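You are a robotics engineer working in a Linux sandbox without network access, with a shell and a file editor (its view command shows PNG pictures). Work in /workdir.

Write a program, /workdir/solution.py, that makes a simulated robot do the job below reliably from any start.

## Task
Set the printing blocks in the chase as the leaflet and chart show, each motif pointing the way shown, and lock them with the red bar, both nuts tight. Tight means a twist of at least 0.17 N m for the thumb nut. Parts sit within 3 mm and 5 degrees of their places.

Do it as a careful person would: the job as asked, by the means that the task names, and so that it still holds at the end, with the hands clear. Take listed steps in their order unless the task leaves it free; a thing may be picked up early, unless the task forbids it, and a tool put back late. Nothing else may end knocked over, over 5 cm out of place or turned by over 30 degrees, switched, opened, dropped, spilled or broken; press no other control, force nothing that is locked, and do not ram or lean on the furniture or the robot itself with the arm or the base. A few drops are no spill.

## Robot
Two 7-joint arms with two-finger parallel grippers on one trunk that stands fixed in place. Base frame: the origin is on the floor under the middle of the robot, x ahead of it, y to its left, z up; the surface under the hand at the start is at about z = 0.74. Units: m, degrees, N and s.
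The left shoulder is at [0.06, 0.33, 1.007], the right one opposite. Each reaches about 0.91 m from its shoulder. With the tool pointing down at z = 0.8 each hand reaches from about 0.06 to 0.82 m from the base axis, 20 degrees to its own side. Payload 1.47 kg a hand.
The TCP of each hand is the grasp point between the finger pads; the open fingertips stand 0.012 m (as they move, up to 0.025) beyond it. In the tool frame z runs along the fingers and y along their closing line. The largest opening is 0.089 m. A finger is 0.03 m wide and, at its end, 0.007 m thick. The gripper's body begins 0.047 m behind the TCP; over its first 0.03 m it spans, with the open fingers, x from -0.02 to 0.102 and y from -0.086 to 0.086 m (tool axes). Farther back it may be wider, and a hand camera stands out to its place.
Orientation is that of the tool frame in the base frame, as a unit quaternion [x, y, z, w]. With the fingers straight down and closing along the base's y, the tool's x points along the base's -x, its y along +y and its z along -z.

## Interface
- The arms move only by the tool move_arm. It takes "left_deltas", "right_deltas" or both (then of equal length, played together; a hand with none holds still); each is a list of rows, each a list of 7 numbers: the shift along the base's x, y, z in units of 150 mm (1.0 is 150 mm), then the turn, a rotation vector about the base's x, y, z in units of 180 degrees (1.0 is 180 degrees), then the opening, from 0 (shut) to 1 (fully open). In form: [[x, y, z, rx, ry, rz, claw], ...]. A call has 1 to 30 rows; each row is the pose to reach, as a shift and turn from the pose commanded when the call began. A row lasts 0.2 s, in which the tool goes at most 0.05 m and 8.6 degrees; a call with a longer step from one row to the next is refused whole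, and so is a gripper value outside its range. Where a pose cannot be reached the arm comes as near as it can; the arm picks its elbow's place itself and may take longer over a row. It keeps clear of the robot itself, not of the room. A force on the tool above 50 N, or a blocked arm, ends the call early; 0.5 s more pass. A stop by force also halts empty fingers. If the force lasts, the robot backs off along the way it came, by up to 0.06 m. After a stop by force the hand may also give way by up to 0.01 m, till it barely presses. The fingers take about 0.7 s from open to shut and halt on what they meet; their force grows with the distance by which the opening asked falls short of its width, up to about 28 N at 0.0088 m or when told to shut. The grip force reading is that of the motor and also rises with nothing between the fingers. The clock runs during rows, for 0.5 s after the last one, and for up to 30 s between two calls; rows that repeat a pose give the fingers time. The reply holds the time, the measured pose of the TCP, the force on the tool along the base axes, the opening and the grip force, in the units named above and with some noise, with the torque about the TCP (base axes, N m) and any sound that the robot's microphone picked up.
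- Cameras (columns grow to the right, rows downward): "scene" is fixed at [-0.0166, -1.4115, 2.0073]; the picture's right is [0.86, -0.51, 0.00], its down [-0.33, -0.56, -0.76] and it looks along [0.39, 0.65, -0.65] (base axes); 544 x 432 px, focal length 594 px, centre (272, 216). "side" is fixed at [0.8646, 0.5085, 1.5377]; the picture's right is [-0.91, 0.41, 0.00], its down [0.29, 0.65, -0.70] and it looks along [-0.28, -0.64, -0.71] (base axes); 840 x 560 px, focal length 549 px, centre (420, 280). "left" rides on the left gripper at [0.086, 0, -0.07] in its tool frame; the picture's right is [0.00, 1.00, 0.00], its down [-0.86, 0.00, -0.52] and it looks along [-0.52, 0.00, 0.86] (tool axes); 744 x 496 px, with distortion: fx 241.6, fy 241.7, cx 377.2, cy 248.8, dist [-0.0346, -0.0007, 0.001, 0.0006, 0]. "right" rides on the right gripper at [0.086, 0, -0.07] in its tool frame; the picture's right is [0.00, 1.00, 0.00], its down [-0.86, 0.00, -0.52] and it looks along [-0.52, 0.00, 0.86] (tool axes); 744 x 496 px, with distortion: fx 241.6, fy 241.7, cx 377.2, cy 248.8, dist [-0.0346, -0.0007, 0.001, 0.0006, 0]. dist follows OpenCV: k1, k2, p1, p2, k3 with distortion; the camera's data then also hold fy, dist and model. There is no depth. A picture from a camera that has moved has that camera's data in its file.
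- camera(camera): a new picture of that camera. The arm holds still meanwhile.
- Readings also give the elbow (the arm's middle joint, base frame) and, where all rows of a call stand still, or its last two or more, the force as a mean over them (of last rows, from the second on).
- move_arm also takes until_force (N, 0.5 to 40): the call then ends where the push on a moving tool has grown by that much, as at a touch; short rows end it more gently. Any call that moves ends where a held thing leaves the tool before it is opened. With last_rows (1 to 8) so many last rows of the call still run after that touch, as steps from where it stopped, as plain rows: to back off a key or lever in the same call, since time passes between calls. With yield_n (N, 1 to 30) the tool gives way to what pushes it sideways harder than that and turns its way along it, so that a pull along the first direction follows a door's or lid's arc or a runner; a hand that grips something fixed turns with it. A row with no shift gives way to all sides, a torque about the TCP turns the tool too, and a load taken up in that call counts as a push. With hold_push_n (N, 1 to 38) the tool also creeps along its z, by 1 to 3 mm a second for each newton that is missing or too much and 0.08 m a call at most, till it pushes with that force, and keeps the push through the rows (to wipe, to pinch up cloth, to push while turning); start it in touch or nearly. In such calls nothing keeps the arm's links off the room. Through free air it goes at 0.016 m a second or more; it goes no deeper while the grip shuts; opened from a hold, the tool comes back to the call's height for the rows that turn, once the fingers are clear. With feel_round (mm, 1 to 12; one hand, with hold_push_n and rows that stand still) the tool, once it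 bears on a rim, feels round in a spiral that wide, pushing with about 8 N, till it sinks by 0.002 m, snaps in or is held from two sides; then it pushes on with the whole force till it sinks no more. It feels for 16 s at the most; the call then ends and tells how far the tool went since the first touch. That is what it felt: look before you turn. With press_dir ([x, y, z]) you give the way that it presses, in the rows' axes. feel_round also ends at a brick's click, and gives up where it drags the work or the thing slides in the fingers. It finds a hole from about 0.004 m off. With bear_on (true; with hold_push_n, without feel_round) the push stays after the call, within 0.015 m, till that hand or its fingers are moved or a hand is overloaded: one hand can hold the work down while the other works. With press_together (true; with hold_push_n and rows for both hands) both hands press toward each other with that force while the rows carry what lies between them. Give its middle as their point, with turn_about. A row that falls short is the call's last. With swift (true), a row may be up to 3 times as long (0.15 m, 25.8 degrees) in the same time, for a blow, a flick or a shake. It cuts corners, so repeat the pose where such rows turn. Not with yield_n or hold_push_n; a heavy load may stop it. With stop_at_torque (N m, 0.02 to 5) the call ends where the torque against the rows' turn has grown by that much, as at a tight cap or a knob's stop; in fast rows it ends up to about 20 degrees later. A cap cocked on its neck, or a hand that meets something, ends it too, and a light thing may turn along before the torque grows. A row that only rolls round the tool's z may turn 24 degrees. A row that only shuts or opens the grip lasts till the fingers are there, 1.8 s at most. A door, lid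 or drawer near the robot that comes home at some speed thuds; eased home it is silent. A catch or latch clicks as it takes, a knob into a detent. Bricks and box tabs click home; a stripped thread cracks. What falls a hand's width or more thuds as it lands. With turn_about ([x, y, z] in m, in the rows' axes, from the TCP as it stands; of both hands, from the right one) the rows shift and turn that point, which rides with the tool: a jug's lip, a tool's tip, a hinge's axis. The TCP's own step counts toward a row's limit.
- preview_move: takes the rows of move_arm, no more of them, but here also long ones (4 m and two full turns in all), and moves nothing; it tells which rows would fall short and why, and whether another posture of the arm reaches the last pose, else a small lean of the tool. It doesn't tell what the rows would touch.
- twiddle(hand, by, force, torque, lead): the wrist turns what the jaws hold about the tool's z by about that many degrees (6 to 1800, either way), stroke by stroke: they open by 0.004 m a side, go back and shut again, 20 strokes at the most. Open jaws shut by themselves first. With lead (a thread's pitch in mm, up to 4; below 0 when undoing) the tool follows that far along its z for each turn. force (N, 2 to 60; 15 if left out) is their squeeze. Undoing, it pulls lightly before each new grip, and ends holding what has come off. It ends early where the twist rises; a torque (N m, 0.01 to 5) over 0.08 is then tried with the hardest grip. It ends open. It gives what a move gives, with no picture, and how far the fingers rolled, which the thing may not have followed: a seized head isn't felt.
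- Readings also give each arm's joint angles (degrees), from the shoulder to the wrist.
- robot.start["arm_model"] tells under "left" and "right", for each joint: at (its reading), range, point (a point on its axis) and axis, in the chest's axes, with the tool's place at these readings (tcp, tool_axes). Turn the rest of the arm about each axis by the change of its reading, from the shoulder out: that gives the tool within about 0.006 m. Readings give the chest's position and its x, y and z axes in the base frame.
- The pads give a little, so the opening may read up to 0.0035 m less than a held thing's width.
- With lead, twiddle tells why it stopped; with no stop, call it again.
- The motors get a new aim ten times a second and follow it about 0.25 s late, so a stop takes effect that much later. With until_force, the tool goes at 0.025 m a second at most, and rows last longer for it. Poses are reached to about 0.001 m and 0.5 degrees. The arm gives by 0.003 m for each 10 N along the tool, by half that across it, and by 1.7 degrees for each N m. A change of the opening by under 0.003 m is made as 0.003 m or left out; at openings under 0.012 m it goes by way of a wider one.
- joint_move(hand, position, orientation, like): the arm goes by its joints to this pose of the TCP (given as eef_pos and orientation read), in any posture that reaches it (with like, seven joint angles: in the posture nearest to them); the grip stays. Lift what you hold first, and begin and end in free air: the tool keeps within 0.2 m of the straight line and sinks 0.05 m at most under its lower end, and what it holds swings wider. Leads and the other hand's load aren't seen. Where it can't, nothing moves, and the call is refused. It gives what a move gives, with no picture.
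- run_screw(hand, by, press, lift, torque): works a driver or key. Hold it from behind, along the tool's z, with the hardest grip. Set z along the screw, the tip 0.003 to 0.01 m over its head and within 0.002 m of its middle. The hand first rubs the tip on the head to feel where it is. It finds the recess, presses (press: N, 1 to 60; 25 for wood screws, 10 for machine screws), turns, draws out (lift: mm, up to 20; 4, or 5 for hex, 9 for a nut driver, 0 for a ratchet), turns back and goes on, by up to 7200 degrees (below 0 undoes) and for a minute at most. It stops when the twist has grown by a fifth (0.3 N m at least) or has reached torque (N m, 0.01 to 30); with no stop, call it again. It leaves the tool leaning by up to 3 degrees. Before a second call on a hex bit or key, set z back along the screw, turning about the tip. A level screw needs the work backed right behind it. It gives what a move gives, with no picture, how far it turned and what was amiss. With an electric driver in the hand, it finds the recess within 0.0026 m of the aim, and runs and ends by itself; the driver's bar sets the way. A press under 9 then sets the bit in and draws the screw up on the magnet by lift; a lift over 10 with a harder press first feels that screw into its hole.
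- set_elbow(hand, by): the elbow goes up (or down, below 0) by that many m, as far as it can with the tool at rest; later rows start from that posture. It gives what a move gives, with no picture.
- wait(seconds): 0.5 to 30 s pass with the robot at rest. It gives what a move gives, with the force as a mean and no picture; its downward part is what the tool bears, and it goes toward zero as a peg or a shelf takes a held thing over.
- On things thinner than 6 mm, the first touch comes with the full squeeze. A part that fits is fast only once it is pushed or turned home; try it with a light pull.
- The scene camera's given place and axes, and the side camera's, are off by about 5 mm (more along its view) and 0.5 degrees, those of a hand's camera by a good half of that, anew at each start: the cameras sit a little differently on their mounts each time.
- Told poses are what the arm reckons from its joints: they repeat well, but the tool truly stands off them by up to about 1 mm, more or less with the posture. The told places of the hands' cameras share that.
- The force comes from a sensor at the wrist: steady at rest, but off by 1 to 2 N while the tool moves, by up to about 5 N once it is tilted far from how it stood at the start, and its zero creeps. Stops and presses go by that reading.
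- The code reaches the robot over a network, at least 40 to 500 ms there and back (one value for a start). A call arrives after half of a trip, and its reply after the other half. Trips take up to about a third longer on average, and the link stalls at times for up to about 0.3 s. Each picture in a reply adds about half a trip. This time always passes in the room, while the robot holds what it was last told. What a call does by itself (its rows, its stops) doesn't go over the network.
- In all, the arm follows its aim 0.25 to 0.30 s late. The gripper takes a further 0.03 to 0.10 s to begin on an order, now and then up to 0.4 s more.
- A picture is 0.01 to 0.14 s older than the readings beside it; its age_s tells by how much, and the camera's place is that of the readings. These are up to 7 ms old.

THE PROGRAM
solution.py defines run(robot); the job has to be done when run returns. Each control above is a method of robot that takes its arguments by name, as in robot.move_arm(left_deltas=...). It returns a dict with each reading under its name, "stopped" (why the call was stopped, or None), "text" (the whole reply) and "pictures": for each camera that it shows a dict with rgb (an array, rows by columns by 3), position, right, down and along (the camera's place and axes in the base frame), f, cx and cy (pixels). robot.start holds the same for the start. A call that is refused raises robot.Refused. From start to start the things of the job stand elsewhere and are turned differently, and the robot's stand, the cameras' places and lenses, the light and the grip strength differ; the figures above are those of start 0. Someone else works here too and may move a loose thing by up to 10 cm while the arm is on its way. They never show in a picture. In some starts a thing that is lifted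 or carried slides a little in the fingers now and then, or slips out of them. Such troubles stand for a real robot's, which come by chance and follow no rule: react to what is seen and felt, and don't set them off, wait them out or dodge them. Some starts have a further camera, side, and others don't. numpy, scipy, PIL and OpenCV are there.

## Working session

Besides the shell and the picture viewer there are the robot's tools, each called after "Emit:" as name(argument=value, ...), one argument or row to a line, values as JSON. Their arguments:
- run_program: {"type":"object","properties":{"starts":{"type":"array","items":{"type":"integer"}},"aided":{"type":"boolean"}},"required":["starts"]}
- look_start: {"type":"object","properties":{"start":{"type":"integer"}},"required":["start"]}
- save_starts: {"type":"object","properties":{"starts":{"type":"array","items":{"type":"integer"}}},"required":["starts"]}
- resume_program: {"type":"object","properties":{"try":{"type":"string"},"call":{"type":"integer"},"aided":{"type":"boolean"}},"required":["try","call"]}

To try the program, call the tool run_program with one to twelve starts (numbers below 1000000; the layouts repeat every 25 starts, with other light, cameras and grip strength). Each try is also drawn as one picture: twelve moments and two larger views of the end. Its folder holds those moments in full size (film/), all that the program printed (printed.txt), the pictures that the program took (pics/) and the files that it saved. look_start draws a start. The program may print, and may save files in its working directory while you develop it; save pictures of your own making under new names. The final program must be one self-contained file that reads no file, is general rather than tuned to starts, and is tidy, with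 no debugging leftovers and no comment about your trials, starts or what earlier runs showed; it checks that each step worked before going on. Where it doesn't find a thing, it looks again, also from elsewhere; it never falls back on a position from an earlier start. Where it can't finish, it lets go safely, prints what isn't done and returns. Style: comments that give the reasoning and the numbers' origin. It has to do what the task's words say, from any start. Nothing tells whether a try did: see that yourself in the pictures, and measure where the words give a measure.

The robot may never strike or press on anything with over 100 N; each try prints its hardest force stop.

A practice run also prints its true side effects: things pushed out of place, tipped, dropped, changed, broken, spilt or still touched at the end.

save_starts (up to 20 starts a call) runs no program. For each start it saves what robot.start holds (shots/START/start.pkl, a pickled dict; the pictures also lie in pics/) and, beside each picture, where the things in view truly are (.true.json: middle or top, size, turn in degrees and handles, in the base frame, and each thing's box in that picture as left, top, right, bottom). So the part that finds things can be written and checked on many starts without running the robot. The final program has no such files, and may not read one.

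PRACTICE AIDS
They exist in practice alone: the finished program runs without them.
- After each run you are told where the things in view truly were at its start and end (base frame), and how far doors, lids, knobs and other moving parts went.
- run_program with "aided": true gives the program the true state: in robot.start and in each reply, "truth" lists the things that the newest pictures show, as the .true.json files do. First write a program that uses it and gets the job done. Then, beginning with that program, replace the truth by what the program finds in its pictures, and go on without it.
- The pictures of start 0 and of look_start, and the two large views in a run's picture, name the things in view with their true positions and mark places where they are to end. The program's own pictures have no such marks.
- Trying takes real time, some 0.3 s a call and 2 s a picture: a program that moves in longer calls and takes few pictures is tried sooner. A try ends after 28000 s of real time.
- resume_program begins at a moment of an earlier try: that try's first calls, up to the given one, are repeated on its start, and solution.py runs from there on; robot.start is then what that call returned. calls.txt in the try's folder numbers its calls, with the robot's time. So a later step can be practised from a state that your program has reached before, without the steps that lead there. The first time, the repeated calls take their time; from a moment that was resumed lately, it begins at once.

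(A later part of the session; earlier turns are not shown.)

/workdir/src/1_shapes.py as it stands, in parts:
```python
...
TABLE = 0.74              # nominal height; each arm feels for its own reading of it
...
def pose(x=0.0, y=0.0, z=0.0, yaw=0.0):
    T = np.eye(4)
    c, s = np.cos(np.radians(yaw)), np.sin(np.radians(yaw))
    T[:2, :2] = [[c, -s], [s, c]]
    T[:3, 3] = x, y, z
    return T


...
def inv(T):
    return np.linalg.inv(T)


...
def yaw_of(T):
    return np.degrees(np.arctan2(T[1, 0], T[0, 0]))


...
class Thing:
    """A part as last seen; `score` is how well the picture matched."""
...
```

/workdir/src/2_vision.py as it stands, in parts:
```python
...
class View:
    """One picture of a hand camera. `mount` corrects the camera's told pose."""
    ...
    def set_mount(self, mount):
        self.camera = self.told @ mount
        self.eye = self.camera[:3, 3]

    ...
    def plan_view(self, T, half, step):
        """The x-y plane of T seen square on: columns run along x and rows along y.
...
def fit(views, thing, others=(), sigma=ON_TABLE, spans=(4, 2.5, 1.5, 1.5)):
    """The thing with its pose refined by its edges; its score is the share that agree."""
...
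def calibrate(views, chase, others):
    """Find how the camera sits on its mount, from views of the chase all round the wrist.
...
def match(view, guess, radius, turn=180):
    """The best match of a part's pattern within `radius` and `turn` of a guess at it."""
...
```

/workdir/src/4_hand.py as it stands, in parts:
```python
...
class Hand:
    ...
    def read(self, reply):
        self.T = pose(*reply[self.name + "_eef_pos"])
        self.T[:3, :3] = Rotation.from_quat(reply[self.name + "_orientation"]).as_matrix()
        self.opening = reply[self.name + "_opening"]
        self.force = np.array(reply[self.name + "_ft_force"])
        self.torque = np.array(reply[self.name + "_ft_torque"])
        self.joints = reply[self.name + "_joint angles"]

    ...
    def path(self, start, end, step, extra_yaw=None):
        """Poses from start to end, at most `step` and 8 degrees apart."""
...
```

```bash
cd /workdir && cat src/2_vision.py
```

```text
# ---------------------------------------------------------------------------------------------
# Seeing
# ---------------------------------------------------------------------------------------------
class View:
    """One picture of a hand camera. `mount` corrects the camera's told pose."""

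    def __init__(self, picture, tool, opening, mount, table_colour=None):
        self.rgb = picture["rgb"].astype(np.float32)
        self.told = np.eye(4)
        self.told[:3] = np.transpose([picture[k] for k in ("right", "down", "along", "position")])
        self.focal = np.array([picture["f"], picture.get("fy", picture["f"])])
        self.centre = np.array([picture["cx"], picture["cy"]])
        self.dist = picture.get("dist", np.zeros(5))
        self.tool = tool
        self.set_mount(mount)
        self.clear = self.mask_gripper(opening)
        if table_colour is None:
            table_colour = np.median(self.rgb[self.clear > 0], axis=0)
        self.table_colour = table_colour

    def set_mount(self, mount):
        self.camera = self.told @ mount
        self.eye = self.camera[:3, 3]

    def project(self, points):
        local = (points - self.eye) @ self.camera[:3, :3]
        x, y = np.moveaxis(local[..., :2] / np.maximum(local[..., 2:], MM), -1, 0)
        k1, k2, p1, p2, k3 = self.dist
        r2 = np.minimum(x * x + y * y, 5.0)         # the picture's corners lie at 4.7
        gain = 1 + r2 * (k1 + r2 * (k2 + r2 * k3))
        bent = (x * gain + 2 * p1 * x * y + p2 * (r2 + 2 * x * x),
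                y * gain + p1 * (r2 + 2 * y * y) + 2 * p2 * x * y)
        return np.stack(bent, -1) * self.focal + self.centre

    def mask_gripper(self, opening):
        """1 where the picture shows the room, 0 on the hand's own fingers, links and body."""
        half, tip = opening / 2 / MM, tip_reach(opening) / MM
        boxes = [((-37, 38), (-55, 55), (-80, -45))]
        for side in (-1, 1):
            boxes += [((-17, 17), (side * (half - 0.5), side * (half + 9)), (tip - 25, tip + 2)),
                      ((-17, 17), (side * (half - 0.5), side * (half + 15)), (tip - 60, tip - 12)),
                      ((-22, 24), (side * half, side * (half + 48)), (-80, tip - 33))]
        clear = np.zeros(self.rgb.shape[:2], np.uint8)
        clear[3:-3, 3:-3] = 1
        for box in boxes:
            corners = transform(self.tool, np.array(list(itertools.product(*box))) * MM)
            cv2.fillConvexPoly(clear, cv2.convexHull(self.project(corners).astype(np.int32)), 0)
        return clear

    def sample(self, uv):
        return cv2.remap(self.rgb, uv.astype(np.float32), None, cv2.INTER_LINEAR)

    def shows(self, uv):
        grid = uv.astype(np.float32).reshape(-1, uv.shape[-2], 2)
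        return cv2.remap(self.clear, grid, None, cv2.INTER_NEAREST).reshape(uv.shape[:-1]) > 0

    def plan_view(self, T, half, step):
        """The x-y plane of T seen square on: columns run along x and rows along y.

        Colours are divided by the table's, which takes out the camera's cast and brightness.
        Also returns where the plane is in view; the rest is painted like the table.
        """
        n = int(round(half / step))
        y, x = np.mgrid[-n:n + 1, -n:n + 1] * step
        uv = self.project(transform(T, np.stack([x, y, 0 * x], -1)))
        seen = self.shows(uv)
        colours = self.sample(uv) / self.table_colour
        colours[~seen] = 1
        return colours, seen

    def find_edges(self, thing, others, span):
        """For each visible edge point of the model, the picture's edge within `span` pixels.

        Returns the model points, the edges' pixels and normals, and how many were looked for.
        """
        edges = thing.shape.edges
        points = transform(thing.T, edges[:, 0])
        along, facing, away = (edges[:, k] @ thing.T[:3, :3].T for k in (1, 2, 3))
        sight = self.eye - points
        sight /= np.linalg.norm(sight, axis=1, keepdims=True)
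        uv = self.project(points)
        visible = ((sight * facing).sum(1) > 0.15) & ((sight * away).sum(1) <= 0) & self.shows(uv)
        for other in (thing, *others):
            visible[visible] = ~other.hides(points[visible], self.eye)
        if not visible.any():
            return np.zeros((0, 3)), np.zeros((0, 2)), np.zeros((0, 2)), 0
        uv = uv[visible]
        tangent = self.project(points[visible] + 0.1 * MM * along[visible]) - uv
        tangent /= np.linalg.norm(tangent, axis=1, keepdims=True) + 1e-12
        normal = tangent[:, ::-1] * (1, -1)

        # Colour profiles across the edge, in quarter pixels and three pixels wide against grain.
        offsets = np.arange(-span - 2, span + 2.01, 0.25)
        across = uv[:, None] + normal[:, None] * offsets[:, None]
        profile = sum(self.sample(across + k * tangent[:, None]) for k in (-1, 0, 1)) / 3
        slope = ndimage.gaussian_filter1d(profile / self.table_colour, 2, axis=1, order=1)
        slope = 4 * np.linalg.norm(slope, axis=2)
        before, here, after = slope[:, :-2], slope[:, 1:-1], slope[:, 2:]
        offsets = offsets[1:-1]
        peaks = (here > before) & (here >= after) & (abs(offsets) <= span) & (here > 0.06)
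        merit = peaks * np.sqrt(here) * np.exp(-0.5 * (offsets / (0.6 * span)) ** 2)
        row = np.flatnonzero(merit.max(1) > 0)
        best = merit.argmax(1)[row]
        a, b, c = before[row, best], here[row, best], after[row, best]
        shift = offsets[best] + 0.125 * (a - c) / (a - 2 * b + c)
        found = uv[row] + normal[row] * shift[:, None]
        return edges[visible, 0][row], found, normal[row], len(uv)


def adjust(views, thing, others, sigma, spans, apply):
    """Find the unknowns x that lay the thing's model on the pictures' edges.

    apply(x) moves the thing or the cameras; sigma is how far each unknown may be off before
    looking. The search narrows through `spans`. Returns the share of edges that agree.
    """
    def misfit(x):
        apply(x * sigma)
        return np.concatenate([((view.project(transform(thing.T, p)) - uv) * normal).sum(1)
                               for view, (p, uv, normal, _) in zip(views, marks)])

    x = np.zeros(len(sigma))
    for span in spans:
        apply(x * sigma)
        marks = [view.find_edges(thing, others, span) for view in views]
        for _ in range(3):
            r = misfit(x)
            J = np.transpose([(misfit(x + 0.01 * e) - r) / 0.01 for e in np.eye(len(x))])
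            weighted = J.T / (1 + (r / (0.3 * span)) ** 2)      # stray edges count little
            x -= np.linalg.solve(weighted @ J + np.eye(len(x)), weighted @ r + x)
    return (abs(misfit(x)) < 0.9).sum() / max(sum(mark[3] for mark in marks), 20)


def leeway(shift, turn):
    """Priors for a pose, from millimetres and degrees."""
    return np.concatenate([np.array(shift) * MM, np.radians(turn)])


ON_TABLE = leeway((5, 5, 0.5), (0, 0, 5))       # the arms are true to within about 1 mm


def fit(views, thing, others=(), sigma=ON_TABLE, spans=(4, 2.5, 1.5, 1.5)):
    """The thing with its pose refined by its edges; its score is the share that agree."""
    fitted = Thing(thing.kind, thing.T)

    def apply(x):
        fitted.T = thing.T @ small_move(x)

    fitted.score = adjust(views, fitted, others, sigma, spans, apply)
    return fitted


def calibrate(views, chase, others):
    """Find how the camera sits on its mount, from views of the chase all round the wrist.

    The mount is told to about 3 mm and 0.3 degrees. Turning the wrist moves that error round
    while the chase stays, which tells the two apart. Returns the mount and the chase.
    """
    fitted, mount = Thing("chase", chase.T), np.eye(4)

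    def apply(x):
        mount[:] = small_move(x[:6])
        fitted.T = chase.T @ pose(x[6], x[7], 0, x[8])
        for view in views:
            view.set_mount(mount)

    sigma = np.concatenate([leeway((4, 4, 4), (0.3, 0.3, 0.3)), (0.01, 0.01, 3)])
    fitted.score = adjust(views, fitted, others, sigma, (12, 8, 5, 3, 2, 1.5, 1.5), apply)
    return mount, fitted


def draw_pattern(kind, step):
    """What a part looks like square on, in the measure that `contrast` takes for it."""
    half_x, half_y = {"chase": (215, 145), "bar": (66, 125), "nut": (15, 15),
                      "spacer": (13, 23)}.get(kind, (18.5, 18.5))
    fine = 4
    nx, ny = int(half_x * MM / step), int(half_y * MM / step)
    canvas = np.zeros(((2 * ny + 1) * fine, (2 * nx + 1) * fine), np.float32)

    def fill(points, value=1.0):
        pixels = np.array(points) * MM / step * fine + (np.array(canvas.shape[::-1]) - 1) / 2
        cv2.fillPoly(canvas, [np.round(pixels * 16).astype(np.int32)], value, shift=4)

    def rectangle(x0, x1, y0, y1, value=1.0):
        fill([(x0, y0), (x1, y0), (x1, y1), (x0, y1)], value)

    def oval(a, b, half_width, value=1.0):
        a, b, t = np.array(a), np.array(b), np.linspace(0, 2 * np.pi, 24)[:, None]
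        across = (b - a)[::-1] * (1, -1) / np.linalg.norm(b - a)
        fill((a + b) / 2 + (b - a) / 2 * np.cos(t) + across * half_width * np.sin(t), value)

    if kind == "flower":
        oval((-2.7, 0), (2.7, 0), 2.7)
        for a in np.arange(8) * np.pi / 4:
            out = np.array([np.cos(a), np.sin(a)])
            oval(5.5 * out, 17.8 * out, 3.4)
    elif kind == "leaf":
        rectangle(-18.5, 5, -1, 1)
        oval((3.5, 0), (18.5, 0), 3.8)
        for side in (-1, 1):
            oval((-3.5, 0), (7, 14.5 * side), 3.9)
            oval((-12.5, 0), (-1.3, 16.8 * side), 3.9)
    elif kind == "tulip":
        rectangle(-18, 0, -1, 1)
        for side in (-1, 1):
            fill(np.array([(18, 0), (10.5, 5.8), (17, 12), (3, 10.7), (-3, 5), (-3, 0)]) * (1, side))
            oval((-16, side), (-7, 15.3 * side), 2.8)
    elif kind == "nut":
        oval((-12.3, 0), (12.3, 0), 12.3)
        oval((-3.3, 0), (3.3, 0), 3.3, 0.0)
    elif kind == "spacer":
        rectangle(-11, 11, -21, 21)
        rectangle(-8.6, 8.6, -18.6, 18.6, 0.0)
    elif kind == "bar":
        for (x0, y0, _), (x1, y1, _) in SHAPES["bar"].boxes / MM:
            rectangle(x0, x1, y0, y1)
    else:
        rectangle(-198, 14, -128, 128, -1.0)
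        for y0, y1 in RAILS:
            rectangle(-140, 0, y0, y1, 0.0)
    return cv2.resize(canvas, None, fx=1 / fine, fy=1 / fine, interpolation=cv2.INTER_AREA)


def contrast(kind, colours):
    """The measure in which a part stands out from what lies round it."""
    red, green, blue = np.moveaxis(colours, -1, 0)
    if kind in MOTIFS:                  # each ink is dark in some channel, the face in none
        return -colours.min(-1)
    if kind == "nut":
        return np.minimum(red, green) - blue
    if kind == "bar":
        return np.clip((red - green) / (red + 0.05), 0, 0.55)
    if kind == "chase":                 # the rails shine or don't, so only darkness counts
        return np.minimum(colours.mean(-1), 0.8)
    # A spacer mirrors the room and has no colour of its own: only its edges count.
    dx, dy = (cv2.Sobel(colours, cv2.CV_32F, *d) / 8 for d in ((1, 0), (0, 1)))
    return np.tanh(np.sqrt((dx * dx + dy * dy).mean(-1)) / 0.06)


PATTERN_STEP = {kind: {"chase": 4, "bar": 2.5}.get(kind, 1) * MM for kind in SHAPES}
PATTERNS = {kind: draw_pattern(kind, step) for kind, step in PATTERN_STEP.items()}


def match(view, guess, radius, turn=180):
    """The best match of a part's pattern within `radius` and `turn` of a guess at it."""
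    kind, shape = guess.kind, guess.shape
    pattern, step = PATTERNS[kind], PATTERN_STEP[kind]
    margin = int(np.ceil(radius / step))
    size = np.array(pattern.shape[::-1]) + 2 * margin
    colours, _ = view.plan_view(guess.T @ pose(z=shape.top), np.hypot(*size) / 2 * step, step)
    picture = np.ascontiguousarray(contrast(kind, colours), np.float32)
    turn = min(turn, shape.symmetry / 2)
    best = Thing(kind, guess.T, -1.0)
    for yaw in np.linspace(-turn, turn, 2 * int(turn / 4) + 1):
        R = pose(yaw=yaw)[:2, :2]
        warp = np.column_stack([R, (len(picture) - 1) / 2 - R @ (size - 1) / 2])
        turned = cv2.warpAffine(picture, warp, tuple(map(int, size)),
                                flags=cv2.INTER_LINEAR | cv2.WARP_INVERSE_MAP)
        _, score, _, at = cv2.minMaxLoc(cv2.matchTemplate(turned, pattern, cv2.TM_CCOEFF_NORMED))
        if score > best.score:
            x, y = (np.array(at) - margin) * step
            best = Thing(kind, guess.T @ pose(yaw=yaw) @ pose(x, y), score)
    return best
```

```bash
cd /workdir && cat src/4_hand.py dev/log.py survey.py; tail -40 solution.py
```

```text
# ---------------------------------------------------------------------------------------------
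# Moving
# ---------------------------------------------------------------------------------------------
FULL_OPENING = 0.0888


def tool_pose(position, heading, lean=0.0):
    """The tool pointing down, its camera toward `heading` and its fingers leaning that way."""
    T = pose(*position)
    T[:3, :3] = Rotation.from_euler("ZYX", (heading, -lean, 180), degrees=True).as_matrix()
    return T


class Hand:
    """One arm: its readings, its camera and its moves, given as poses of the tool."""

    def __init__(self, robot, name):
        self.robot, self.name = robot, name
        self.side = 1 if name == "left" else -1
        model = robot.start["arm_model"][name]
        self.shoulder = np.add(robot.start["chest position"], model["point"][0])
        self.mount = np.eye(4)
        self.table_colour = None
        self.read(robot.start)
        self.aim = self.T               # the commanded pose, from which rows are counted
        self.asked = self.opening

    def read(self, reply):
        self.T = pose(*reply[self.name + "_eef_pos"])
        self.T[:3, :3] = Rotation.from_quat(reply[self.name + "_orientation"]).as_matrix()
        self.opening = reply[self.name + "_opening"]
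        self.force = np.array(reply[self.name + "_ft_force"])
        self.torque = np.array(reply[self.name + "_ft_torque"])
        self.joints = reply[self.name + "_joint angles"]

    def bearing(self, T):
        return np.degrees(np.arctan2(T[1, 3] - self.shoulder[1], T[0, 3] - self.shoulder[0]))

    def wrist_roll(self, T):
        """The last joint's angle, counted like a yaw: 0 with the camera away from the shoulder."""
        return wrap(yaw_of(T) - self.bearing(T))

    def path(self, start, end, step, extra_yaw=None):
        """Poses from start to end, at most `step` and 8 degrees apart."""
        yaw = wrap(yaw_of(end) - yaw_of(start)) if extra_yaw is None else extra_yaw
        rest = Rotation.from_matrix((pose(yaw=yaw) @ start)[:3, :3].T @ end[:3, :3]).as_rotvec()
        shift = end[:3, 3] - start[:3, 3]
        turn = np.hypot(yaw, np.degrees(np.linalg.norm(rest)))
        count = int(max(np.linalg.norm(shift) / step, turn / 8)) + 1
        poses = []
        for t in np.arange(1, count + 1) / count:
            T = pose(yaw=t * yaw) @ start @ small_move((0, 0, 0, *(t * rest)))
            T[:3, 3] = start[:3, 3] + t * shift
            poses.append(T)
        return poses

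    def play(self, poses, **options):
        """Go through the poses. Returns why the arm stopped early, or None."""
        for first in range(0, len(poses), 20):          # 20 rows turn by under 180 degrees
            start, part = self.aim, poses[first:first + 20]
            rows = [[*(T[:3, 3] - start[:3, 3]) / 0.15,
                     *Rotation.from_matrix(T[:3, :3] @ start[:3, :3].T).as_rotvec() / np.pi,
                     min(self.asked / FULL_OPENING, 1.0)] for T in part]
            rows = np.array(rows).tolist()
            reply = self.robot.move_arm(**{self.name + "_deltas": rows}, **options)
            self.read(reply)
            self.note(reply)
            end = part[-1]
            short = np.linalg.norm(end[:3, 3] - self.T[:3, 3]) > 6 * MM or turn_between(end, self.T) > 3
            if reply["stopped"] or short:
                self.aim = self.T
                return reply["stopped"] or "fell short"
            # Joint friction leaves the tool about 0.5 mm off its aim at random. Leaning a
            # little on the reading takes out what a stop has put into the reckoned aim.
            self.aim = shifted(end, 0.3 * (self.T[:3, 3] - end[:3, 3]))
            self.aim[:3, :3] = Rotation.from_matrix([end[:3, :3], self.T[:3, :3]]).mean((0.7, 0.3)).as_matrix()
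        return None

    def note(self, reply):
        pass

    def move(self, *targets, step=0.04, **options):
        poses = []
        for target in targets:
            poses += self.path(poses[-1] if poses else self.aim, target, step)
        return self.play(poses, **options)

    def travel(self, target, height):
        """Go to the target by way of `height`, turning the way that the last joint allows."""
        up = raised(self.aim, max(height - self.aim[2, 3], 0))
        over = raised(target, max(height - target[2, 3], 0))
        yaw = wrap(yaw_of(over) - yaw_of(up))
        roll = self.side * self.joints[6] + yaw - (self.bearing(over) - self.bearing(up))
        yaw -= 360 * round((roll - self.wrist_roll(over)) / 360)
        poses = self.path(self.aim, up, 0.03) if up[2, 3] > self.aim[2, 3] else []
        poses += self.path(up, over, 0.04, yaw)
        poses += self.path(over, target, 0.03) if over[2, 3] > target[2, 3] else []
        return self.play(poses + [target])

    def set_opening(self, opening):
        self.asked = opening
        return self.play([self.aim])

    def look(self):
        picture = self.robot.camera(camera=self.name)["pictures"][self.name]
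        view = View(picture, self.T, self.opening, self.mount, self.table_colour)
        self.table_colour = view.table_colour
        return view


import pickle as _pk
_shots = []
_look = Hand.look
def _logged_look(self):
    v = _look(self)
    pic = dict(rgb=v.rgb.astype(np.uint8), right=v.told[:3,0], down=v.told[:3,1], along=v.told[:3,2], position=v.told[:3,3],
               f=v.focal[0], fy=v.focal[1], cx=v.centre[0], cy=v.centre[1], dist=v.dist)
    with open('shots.pkl', 'ab') as f:
        _pk.dump(dict(h=self.name, pic=pic, tool=self.T, opening=self.opening, mount=self.mount.copy(), table=self.table_colour), f)
    _shots.append(1); v.number = len(_shots) - 1
    print('   [shot', v.number, self.name + ']')
    return v
Hand.look = _logged_look
def _note(self, reply):
    extra = [l for l in reply['text'].split('\n') if not any(k in l for k in ('_eef','_ori','_ft_','_open','_grip','_joint','_elbow','chest','clock','joints allow','_mean'))]
    print('   .', reply['clock'], self.name[0], np.round(self.T[:3,3]*1000,1), 'h%.1f' % yaw_of(self.T), 'o%.1f' % (self.opening*1000), self.force, np.round(self.joints).astype(int), ' | '.join(extra)[:260])
Hand.note = _note
import pickle, json, glob, numpy as np
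def things(s):
    th={}
    for f in glob.glob(f'/workdir/shots/{s}/pics/*.true.json'):
        for t in json.load(open(f))['things']: th[(t['name'],tuple(t['centre']))]=t
    return list(th.values())
if __name__=='__main__':
  for s in range(25):
    T=things(s); out=[]
    for t in T:
        c=t['centre']; d=np.hypot(c[0]-.06,abs(c[1])-.33)
        if d>0.70: out.append(f"{t['name'][:4]}{d:.2f}({c[0]:.2f},{c[1]:.2f},{t['yaw']:.0f})")
    P=np.array([t['centre'][:2] for t in T if t['name']!='locking bar']); D=np.linalg.norm(P[:,None]-P,axis=2)+np.eye(len(P))
    print(s,f'mind {D.min():.3f}',' '.join(out))
  d=pickle.load(open('shots/0/start.pkl','rb'))
  for h in ('left','right'):
    m=d['arm_model'][h]; P=np.array(m['point']);A=np.array(m['axis'])
    print(h,[np.round(np.linalg.norm(P[i+1]-P[i]),4) for i in range(6)], np.array(m['tcp'])-P[6])
    print('upper',(P[3]-P[1])@A[2], np.linalg.norm(np.cross(P[3]-P[1],A[2])),'fore',(P[4]-P[3])@A[4],np.linalg.norm(np.cross(P[4]-P[3],A[4])))

    def set_opening(self, opening):
        self.asked = opening
        return self.play([self.aim])

    def look(self):
        picture = self.robot.camera(camera=self.name)["pictures"][self.name]
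        view = View(picture, self.T, self.opening, self.mount, self.table_colour)
        self.table_colour = view.table_colour
        return view


import pickle as _pk
_shots = []
_look = Hand.look
def _logged_look(self):
    v = _look(self)
    pic = dict(rgb=v.rgb.astype(np.uint8), right=v.told[:3,0], down=v.told[:3,1], along=v.told[:3,2], position=v.told[:3,3],
               f=v.focal[0], fy=v.focal[1], cx=v.centre[0], cy=v.centre[1], dist=v.dist)
    with open('shots.pkl', 'ab') as f:
        _pk.dump(dict(h=self.name, pic=pic, tool=self.T, opening=self.opening, mount=self.mount.copy(), table=self.table_colour), f)
    _shots.append(1); v.number = len(_shots) - 1
    print('   [shot', v.number, self.name + ']')
    return v
Hand.look = _logged_look
def _note(self, reply):
    extra = [l for l in reply['text'].split('\n') if not any(k in l for k in ('_eef','_ori','_ft_','_open','_grip','_joint','_elbow','chest','clock','joints allow','_mean'))]
    print('   .', reply['clock'], self.name[0], np.round(self.T[:3,3]*1000,1), 'h%.1f' % yaw_of(self.T), 'o%.1f' % (self.opening*1000), self.force, np.round(self.joints).astype(int), ' | '.join(extra)[:260])
Hand.note = _note
def run(robot):
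    hands=[Hand(robot,n) for n in('left','right')]
    def park(h): h.asked=0.0; h.travel(tool_pose((.30,.55*h.side,1.0),40*h.side),.98)
    for h in hands: park(h)
    for h in hands:
        for x,y in((.42,.42),(.64,.38),(.64,.10),(.42,.10)):
            h.travel(tool_pose((x,y*h.side,.94),0,25),.94); h.look()
        for a in(135,45,-45,-135):
            T=tool_pose((.58,.05*h.side,.87),0); T=tool_pose(T[:3,3],h.bearing(T)+a)
            h.travel(T,.87); h.look()
        park(h)
```

```bash
cd /workdir && cat > dev/common.py <<'EOF'
import pickle, glob, json, os, sys, numpy as np, cv2
def load_src(*names):
    g={}
    for f in sorted(glob.glob('/workdir/src/*.py')):
        if not names or os.path.basename(f)[0] in names:
            exec(compile(open(f).read(), f, 'exec'), g)
    return g
def shots(path):
    out=[]
    with open(os.path.join('/workdir/runs',path,'shots.pkl'),'rb') as f:
        while True:
            try: out.append(pickle.load(f))
            except EOFError: return out
def truth(s):
    th={}
    for f in glob.glob(f'/workdir/shots/{s%25}/pics/*.true.json'):
        for t in json.load(open(f))['things']: th[(t['name'],tuple(t['centre']))]=t
    return list(th.values())
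def sheet(imgs, cols, name):
    h=max(i.shape[0] for i in imgs); w=max(i.shape[1] for i in imgs)
    rows=(len(imgs)+cols-1)//cols
    out=np.zeros((rows*h,cols*w,3),np.uint8)
    for k,i in enumerate(imgs):
        if i.ndim==2: i=np.dstack([i]*3)
        out[k//cols*h:k//cols*h+i.shape[0], k%cols*w:k%cols*w+i.shape[1]]=np.clip(i,0,255)
    cv2.imwrite(name,out[...,::-1])
EOF
python -c "
import sys; sys.path.insert(0,'dev')
from common import *
S=shots('007_start15')
sheet([S[i]['pic']['rgb'] for i in (0,1,2,3,10,11)],2,'pics/a.png')
for t in truth(15): print(t['name'],t['centre'],t['yaw'])
"; ls runs/007_start15 runs/007_start15/*/ | head -60
```

```text
flower block [0.824, 0.103, 0.752] -145.0
leaf block [0.607, 0.243, 0.752] -6.0
tulip block [0.419, -0.291, 0.752] -75.0
half spacer [0.402, -0.032, 0.748] -101.0
tulip block [0.712, 0.343, 0.752] -101.0
flower block [0.451, -0.116, 0.752] -129.0
leaf block [0.663, 0.054, 0.752] 164.0
flower block [0.618, -0.474, 0.752] 174.0
leaf block [0.49, -0.636, 0.752] 133.0
tulip block [0.589, 0.126, 0.752] 179.0
half spacer [0.704, -0.412, 0.748] 103.0
tulip block [0.519, -0.327, 0.752] 128.0
flower block [0.545, -0.49, 0.752] -125.0
leaf block [0.496, 0.269, 0.752] 63.0
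locking bar [0.758, -0.197, 0.751] -90.0
thumb nut [0.732, 0.111, 0.746] 173.0
runs/007_start15:
calls.txt
film
film.png
pics
printed.txt
shots.pkl
solution.py

runs/007_start15/film/:
00_0s.png
01_7s.png
02_14s.png
03_28s.png
04_36s.png
05_44s.png
06_49s.png
07_55s.png
08_62s.png
09_75s.png
10_80s.png
11_80s.png

runs/007_start15/pics/:
000_left.json
000_left.png
000_right.json
000_right.png
000_scene.json
000_scene.png
000_side.json
000_side.png
008_left.json
008_left.png
010_left.json
010_left.png
013_left.json
013_left.png
015_left.json
015_left.png
018_left.json
018_left.png
020_left.json
020_left.png
023_left.json
023_left.png
025_left.json
025_left.png
031_right.json
031_right.png
033_right.json
033_right.png
036_right.json
036_right.png
038_right.json
038_right.png
042_right.json
042_right.png
044_right.json
044_right.png
```

View /workdir/pics/a.png

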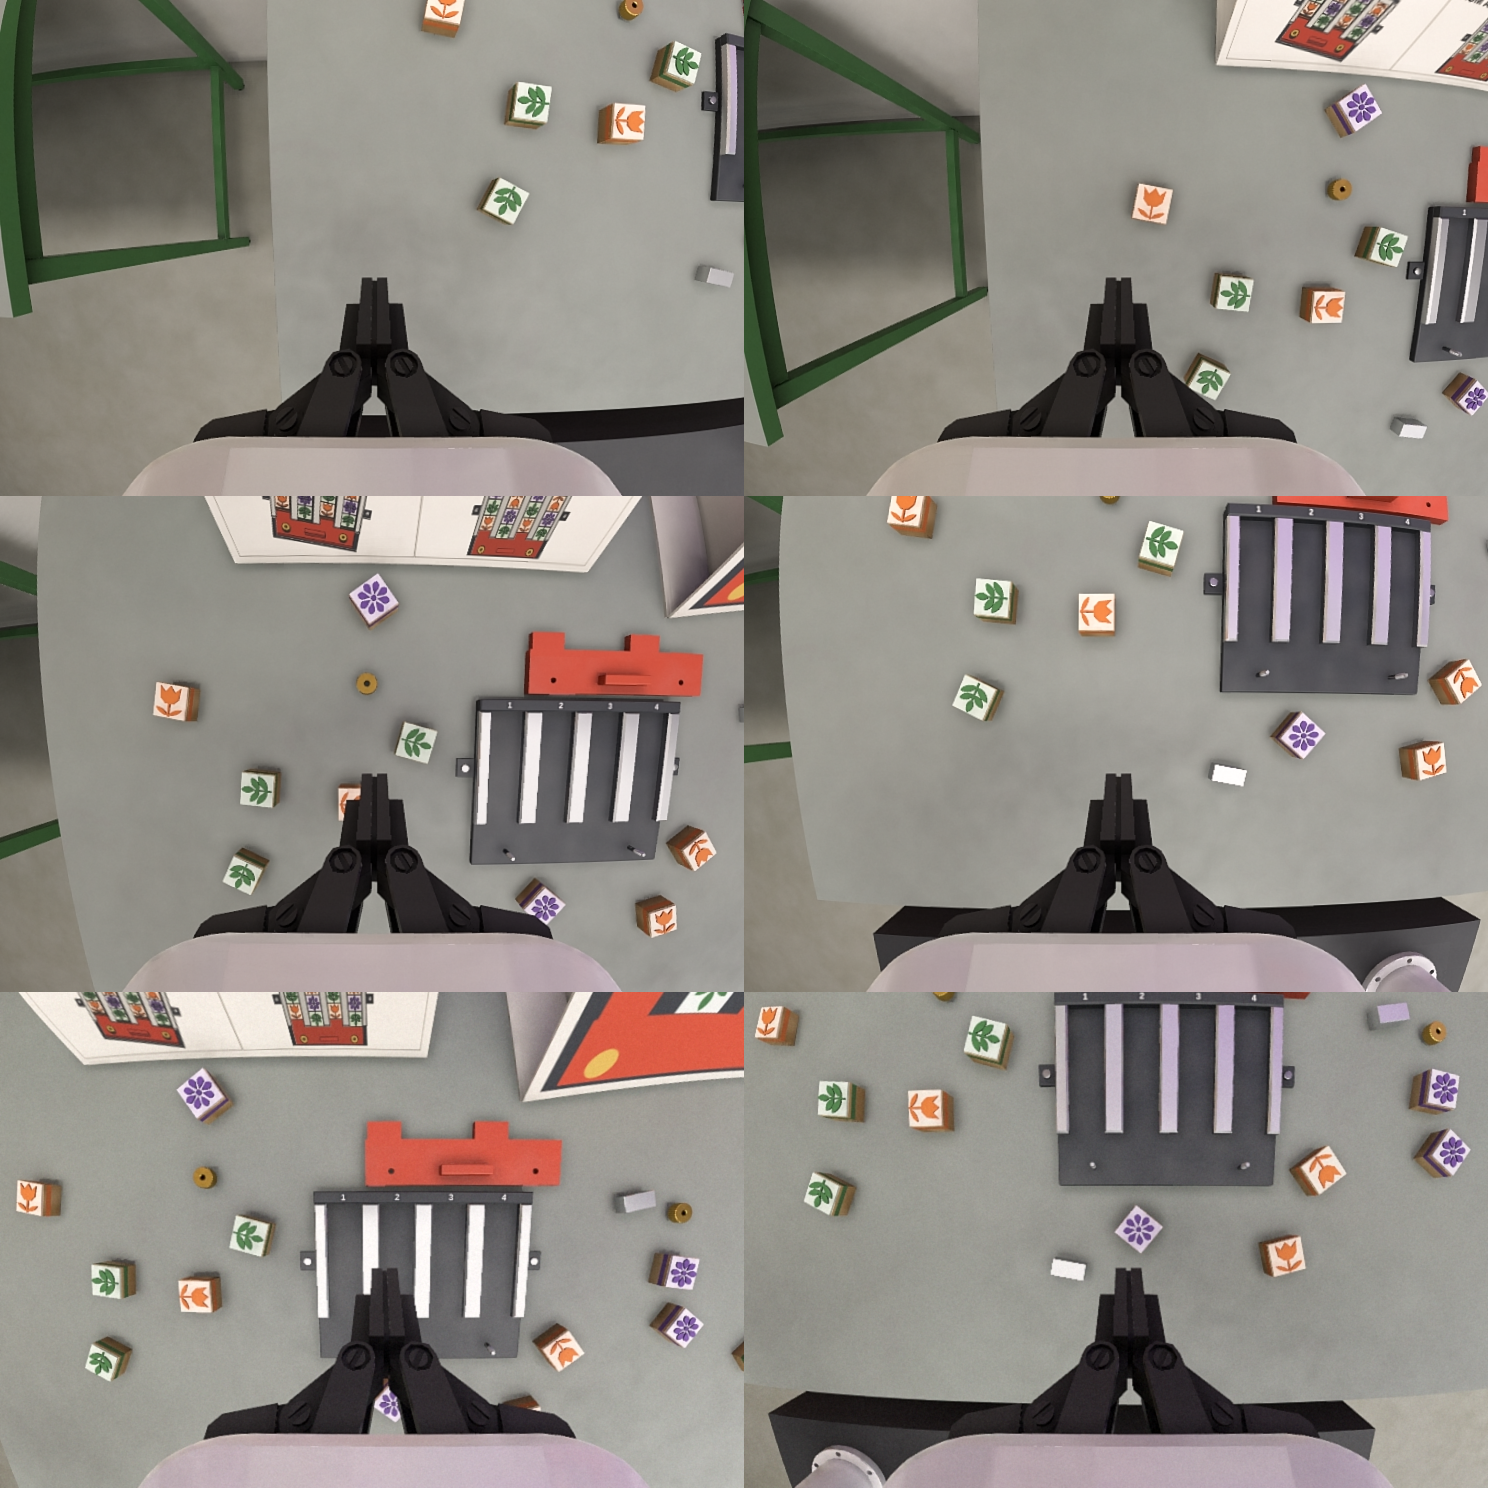

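```bash
cd /workdir && cat > dev/t1.py <<'EOF'
import sys,time; sys.path.insert(0,'/workdir/dev')
from common import *
globals().update(load_src('1','2'))
np.set_printoptions(precision=2,suppress=True,linewidth=200)
for s in (6,15,16,18):
    S=shots(f'007_start{s}')
    for h in (0,1):
        V=[View(x['pic'],x['tool'],x['opening'],np.eye(4),x['table']) for x in S[8*h:8*h+8]]
        t=time.time()
        M=[match(v,Thing('chase',pose(.7,-.1,TABLE)),.25,24) for v in V[:4]]
        print(s,h,'match',[(round(m.score,2),*np.round(m.T[:2,3],3).tolist(),round(yaw_of(m.T))) for m in M],time.time()-t)
        c=max(M,key=lambda m:m.score)
        t=time.time()
        mount,ch=calibrate(V[4:],c,[])
        print('   mount',mount[:3,3]*1000,np.degrees(Rotation.from_matrix(mount[:3,:3]).as_rotvec()),'chase',ch.T[:3,3]*1000,yaw_of(ch.T),ch.score,time.time()-t)
        for v in V:
            v.set_mount(mount); f=fit([v],ch)
            print('      ',(inv(ch.T)@f.T)[:3,3]*1000,'%.2f %.2f'%(yaw_of(f.T)-yaw_of(ch.T),f.score),end='')
        print()
EOF
python dev/t1.py
```

```text
6 0 match [(0.61, 0.748, 0.073, -4), (0.63, 0.752, 0.013, -4), (0.64, 0.752, -0.048, 0), (0.79, 0.744, -0.048, 0)] 0.07827425003051758
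   mount [ 1.3  -1.05 -3.12] [-0.18  0.06  0.  ] chase [750.46 -50.2  740.  ] -0.030912629068468058 0.8789505068574835 0.13160204887390137
       [ 0.28  0.58 -0.04] -0.14 0.92       [0.72 0.07 0.09] -0.05 0.94       [0.87 0.22 0.26] -0.01 0.86       [0.66 0.27 0.42] 0.03 0.84       [-0.22  0.28  0.11] -0.00 0.93       [ 0.15 -0.18 -0.02] -0.11 0.88       [-0.02  0.13 -0.33] 0.05 0.93       [ 0.14 -0.09  0.05] -0.02 0.85
6 1 match [(0.83, 0.748, -0.056, 0), (0.73, 0.752, -0.056, 0), (0.57, 0.752, -0.052, 0), (0.79, 0.748, -0.052, 0)] 0.0679323673248291
   mount [ 0.01  2.07 -3.89] [ 0.03 -0.06 -0.02] chase [750.1  -49.25 740.  ] 0.0323285827295373 0.8540706605222734 0.14278531074523926
       [ 0.57  0.27 -0.11] 0.04 0.89       [ 0.57  0.21 -0.16] 0.01 0.93       [ 0.67 -0.16 -0.37] -0.03 0.71       [ 0.64 -0.41 -0.07] -0.02 0.67       [0.05 0.17 0.31] 0.00 0.83       [ 0.02 -0.08 -0.14] -0.01 0.92       [ 0.02  0.09 -0.01] 0.03 0.81       [-0.   -0.08 -0.09] -0.01 0.84
15 0 match [(0.34, 0.702, 0.036, -4), (0.45, 0.705, -0.028, -4), (0.62, 0.707, -0.144, 4), (0.85, 0.7, -0.144, 0)] 0.06870198249816895
   mount [ 2.13 -0.04 -0.69] [ 0.22  0.01 -0.02] chase [ 700.45 -149.55  740.  ] 0.08539152612420553 0.9389489953632149 0.11056089401245117
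       [ 0.86 -0.2  -0.02] 0.06 0.91       [ 0.8  -0.29  0.24] 0.06 0.97       [0.09 0.04 0.55] 0.18 0.95       [0.19 0.25 0.37] 0.07 0.96       [-0.39 -0.2   0.03] -0.08 1.00       [ 0.01  0.02 -0.  ] 0.02 0.97       [ 0.02 -0.    0.02] 0.00 0.96       [ 0.09 -0.04  0.03] -0.06 0.89
15 1 match [(0.89, 0.7, -0.152, 0), (0.67, 0.708, -0.152, 0), (0.49, 0.78, -0.162, -4), (0.92, 0.7, -0.152, 0)] 0.06213831901550293
   mount [-2.12  0.69  3.13] [-0.14 -0.24 -0.14] chase [ 700.41 -149.66  740.  ] 0.16967027293772147 0.8799781778505182 0.13464617729187012
       [-0.78  0.56 -0.13] 0.01 0.93       [-0.83 -0.57  0.01] -0.21 0.88       [-0.99 -0.39  0.2 ] -0.06 0.73       [ 0.15  0.54 -0.12] -0.02 0.83       [ 0.27 -0.    0.3 ] -0.04 0.85       [-0.17  0.08 -0.13] 0.00 0.89       [-0.05 -0.01  0.05] 0.02 0.83       [ 0.14 -0.04 -0.26] -0.04 0.94
16 0 match [(0.23, 0.675, -0.006, -20), (0.34, 0.697, -0.136, -4), (0.62, 0.706, -0.192, 4), (0.89, 0.7, -0.196, 0)] 0.06238961219787598
   mount [ 2.08 -0.43 -0.08] [-0.17  0.17  0.06] chase [ 699.97 -199.67  740.  ] -0.043258902462532285 0.96875 0.0938262939453125
       [ 0. -0.  0.] 0.00 0.00       [0.48 0.59 0.02] 0.14 0.96       [0.73 0.5  0.05] 0.07 0.98       [ 0.36 -0.   -0.27] 0.10 0.96       [ 0.12  0.   -0.  ] 0.18 0.15       [ 0.11 -0.06 -0.08] 0.05 0.99       [-0.12  0.09  0.02] 0.02 0.86       [-0.07 -0.2  -0.09] -0.06 0.96
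16 1 match [(0.92, 0.704, -0.2, 0), (0.62, 0.704, -0.2, 0), (0.51, 0.708, -0.2, 0), (0.93, 0.704, -0.2, 0)] 0.061162710189819336
   mount [0.21 3.44 2.31] [ 0.05 -0.04 -0.07] chase [ 700.28 -199.5   740.  ] 0.08924110565955058 0.8424162836506894 0.12104105949401855
       [-1.66 -0.08 -0.17] 0.05 0.81       [-0.07 -0.64  0.02] 0.03 0.83       [0.56 0.15 0.24] 0.05 0.79       [-0.27  0.61 -0.01] 0.04 0.69       [0.2  0.56 0.41] 0.14 0.80       [-0.15 -0.17 -0.4 ] -0.05 0.92       [-0.02  0.03  0.09] 0.01 0.84       [ 0.07 -0.06 -0.21] -0.02 0.84
18 0 match [(0.48, 0.708, 0.072, -4), (0.58, 0.704, -0.04, 0), (0.61, 0.704, -0.1, 0), (0.92, 0.7, -0.1, 0)] 0.06421184539794922
   mount [1.34 1.31 0.59] [-0.28 -0.34 -0.23] chase [700.26 -99.95 740.  ] -0.2269148167579707 0.8571428571428571 0.1277303695678711
       [-1.4   0.12 -0.14] 0.02 0.82       [0.43 1.72 0.25] 0.08 0.93       [1.05 1.23 0.34] -0.07 0.82       [-0.71  0.07 -0.56] -0.02 0.78       [-0.14 -0.31  0.03] -0.09 0.88       [ 0.05  0.02 -0.01] -0.01 0.92       [0.   0.08 0.02] 0.07 0.82       [-0.09 -0.05  0.1 ] -0.10 0.81
18 1 match [(0.89, 0.704, -0.104, 0), (0.75, 0.708, -0.104, 0), (0.47, 0.704, -0.1, 0), (0.91, 0.7, -0.1, 0)] 0.06087446212768555
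   mount [-0.36  2.64 -2.51] [-0.16 -0.15 -0.1 ] chase [700.4  -99.85 740.  ] -0.07381776825432568 0.7782587782587782 0.14601922035217285
       [0.61 0.47 0.69] 0.00 0.84       [1.52 0.21 0.95] 0.15 0.82       [ 0.88  0.65 -0.23] 0.09 0.70       [ 0.57 -0.1  -0.01] 0.01 0.67       [-0.01 -0.2   0.08] -0.07 0.68       [-0.05 -0.08  0.07] -0.05 0.83       [ 0.16  0.07 -0.04] 0.05 0.82       [-0.14  0.06 -0.  ] 0.04 0.79
```

```bash
cd /workdir && cat > dev/t2.py <<'EOF'
import sys,time; sys.path.insert(0,'/workdir/dev')
from common import *
globals().update(load_src('1','2'))
np.set_printoptions(precision=2,suppress=True,linewidth=200)
out=[]
for s in (6,16,18):
    S=shots(f'007_start{s}')
    for i in (2,9):
        x=S[i]; v=View(x['pic'],x['tool'],x['opening'],np.eye(4),x['table'])
        # x up, y left
        T=pose(.7,(0.1,-.35)[i>7],TABLE)
        c,seen=v.plan_view(T,.5,.0015)
        im=np.clip(c*120,0,255).transpose(1,0,2)[::-1,::-1].copy()
        for gx in (.8,.9,1.0): 
            r=int((.7+.5-gx)/.0015); im[r,::4]=(0,0,255)
        out.append(im[60:520])
sheet(out,2,'pics/a.png')
EOF
python dev/t2.py
```

```text
(no output)
```

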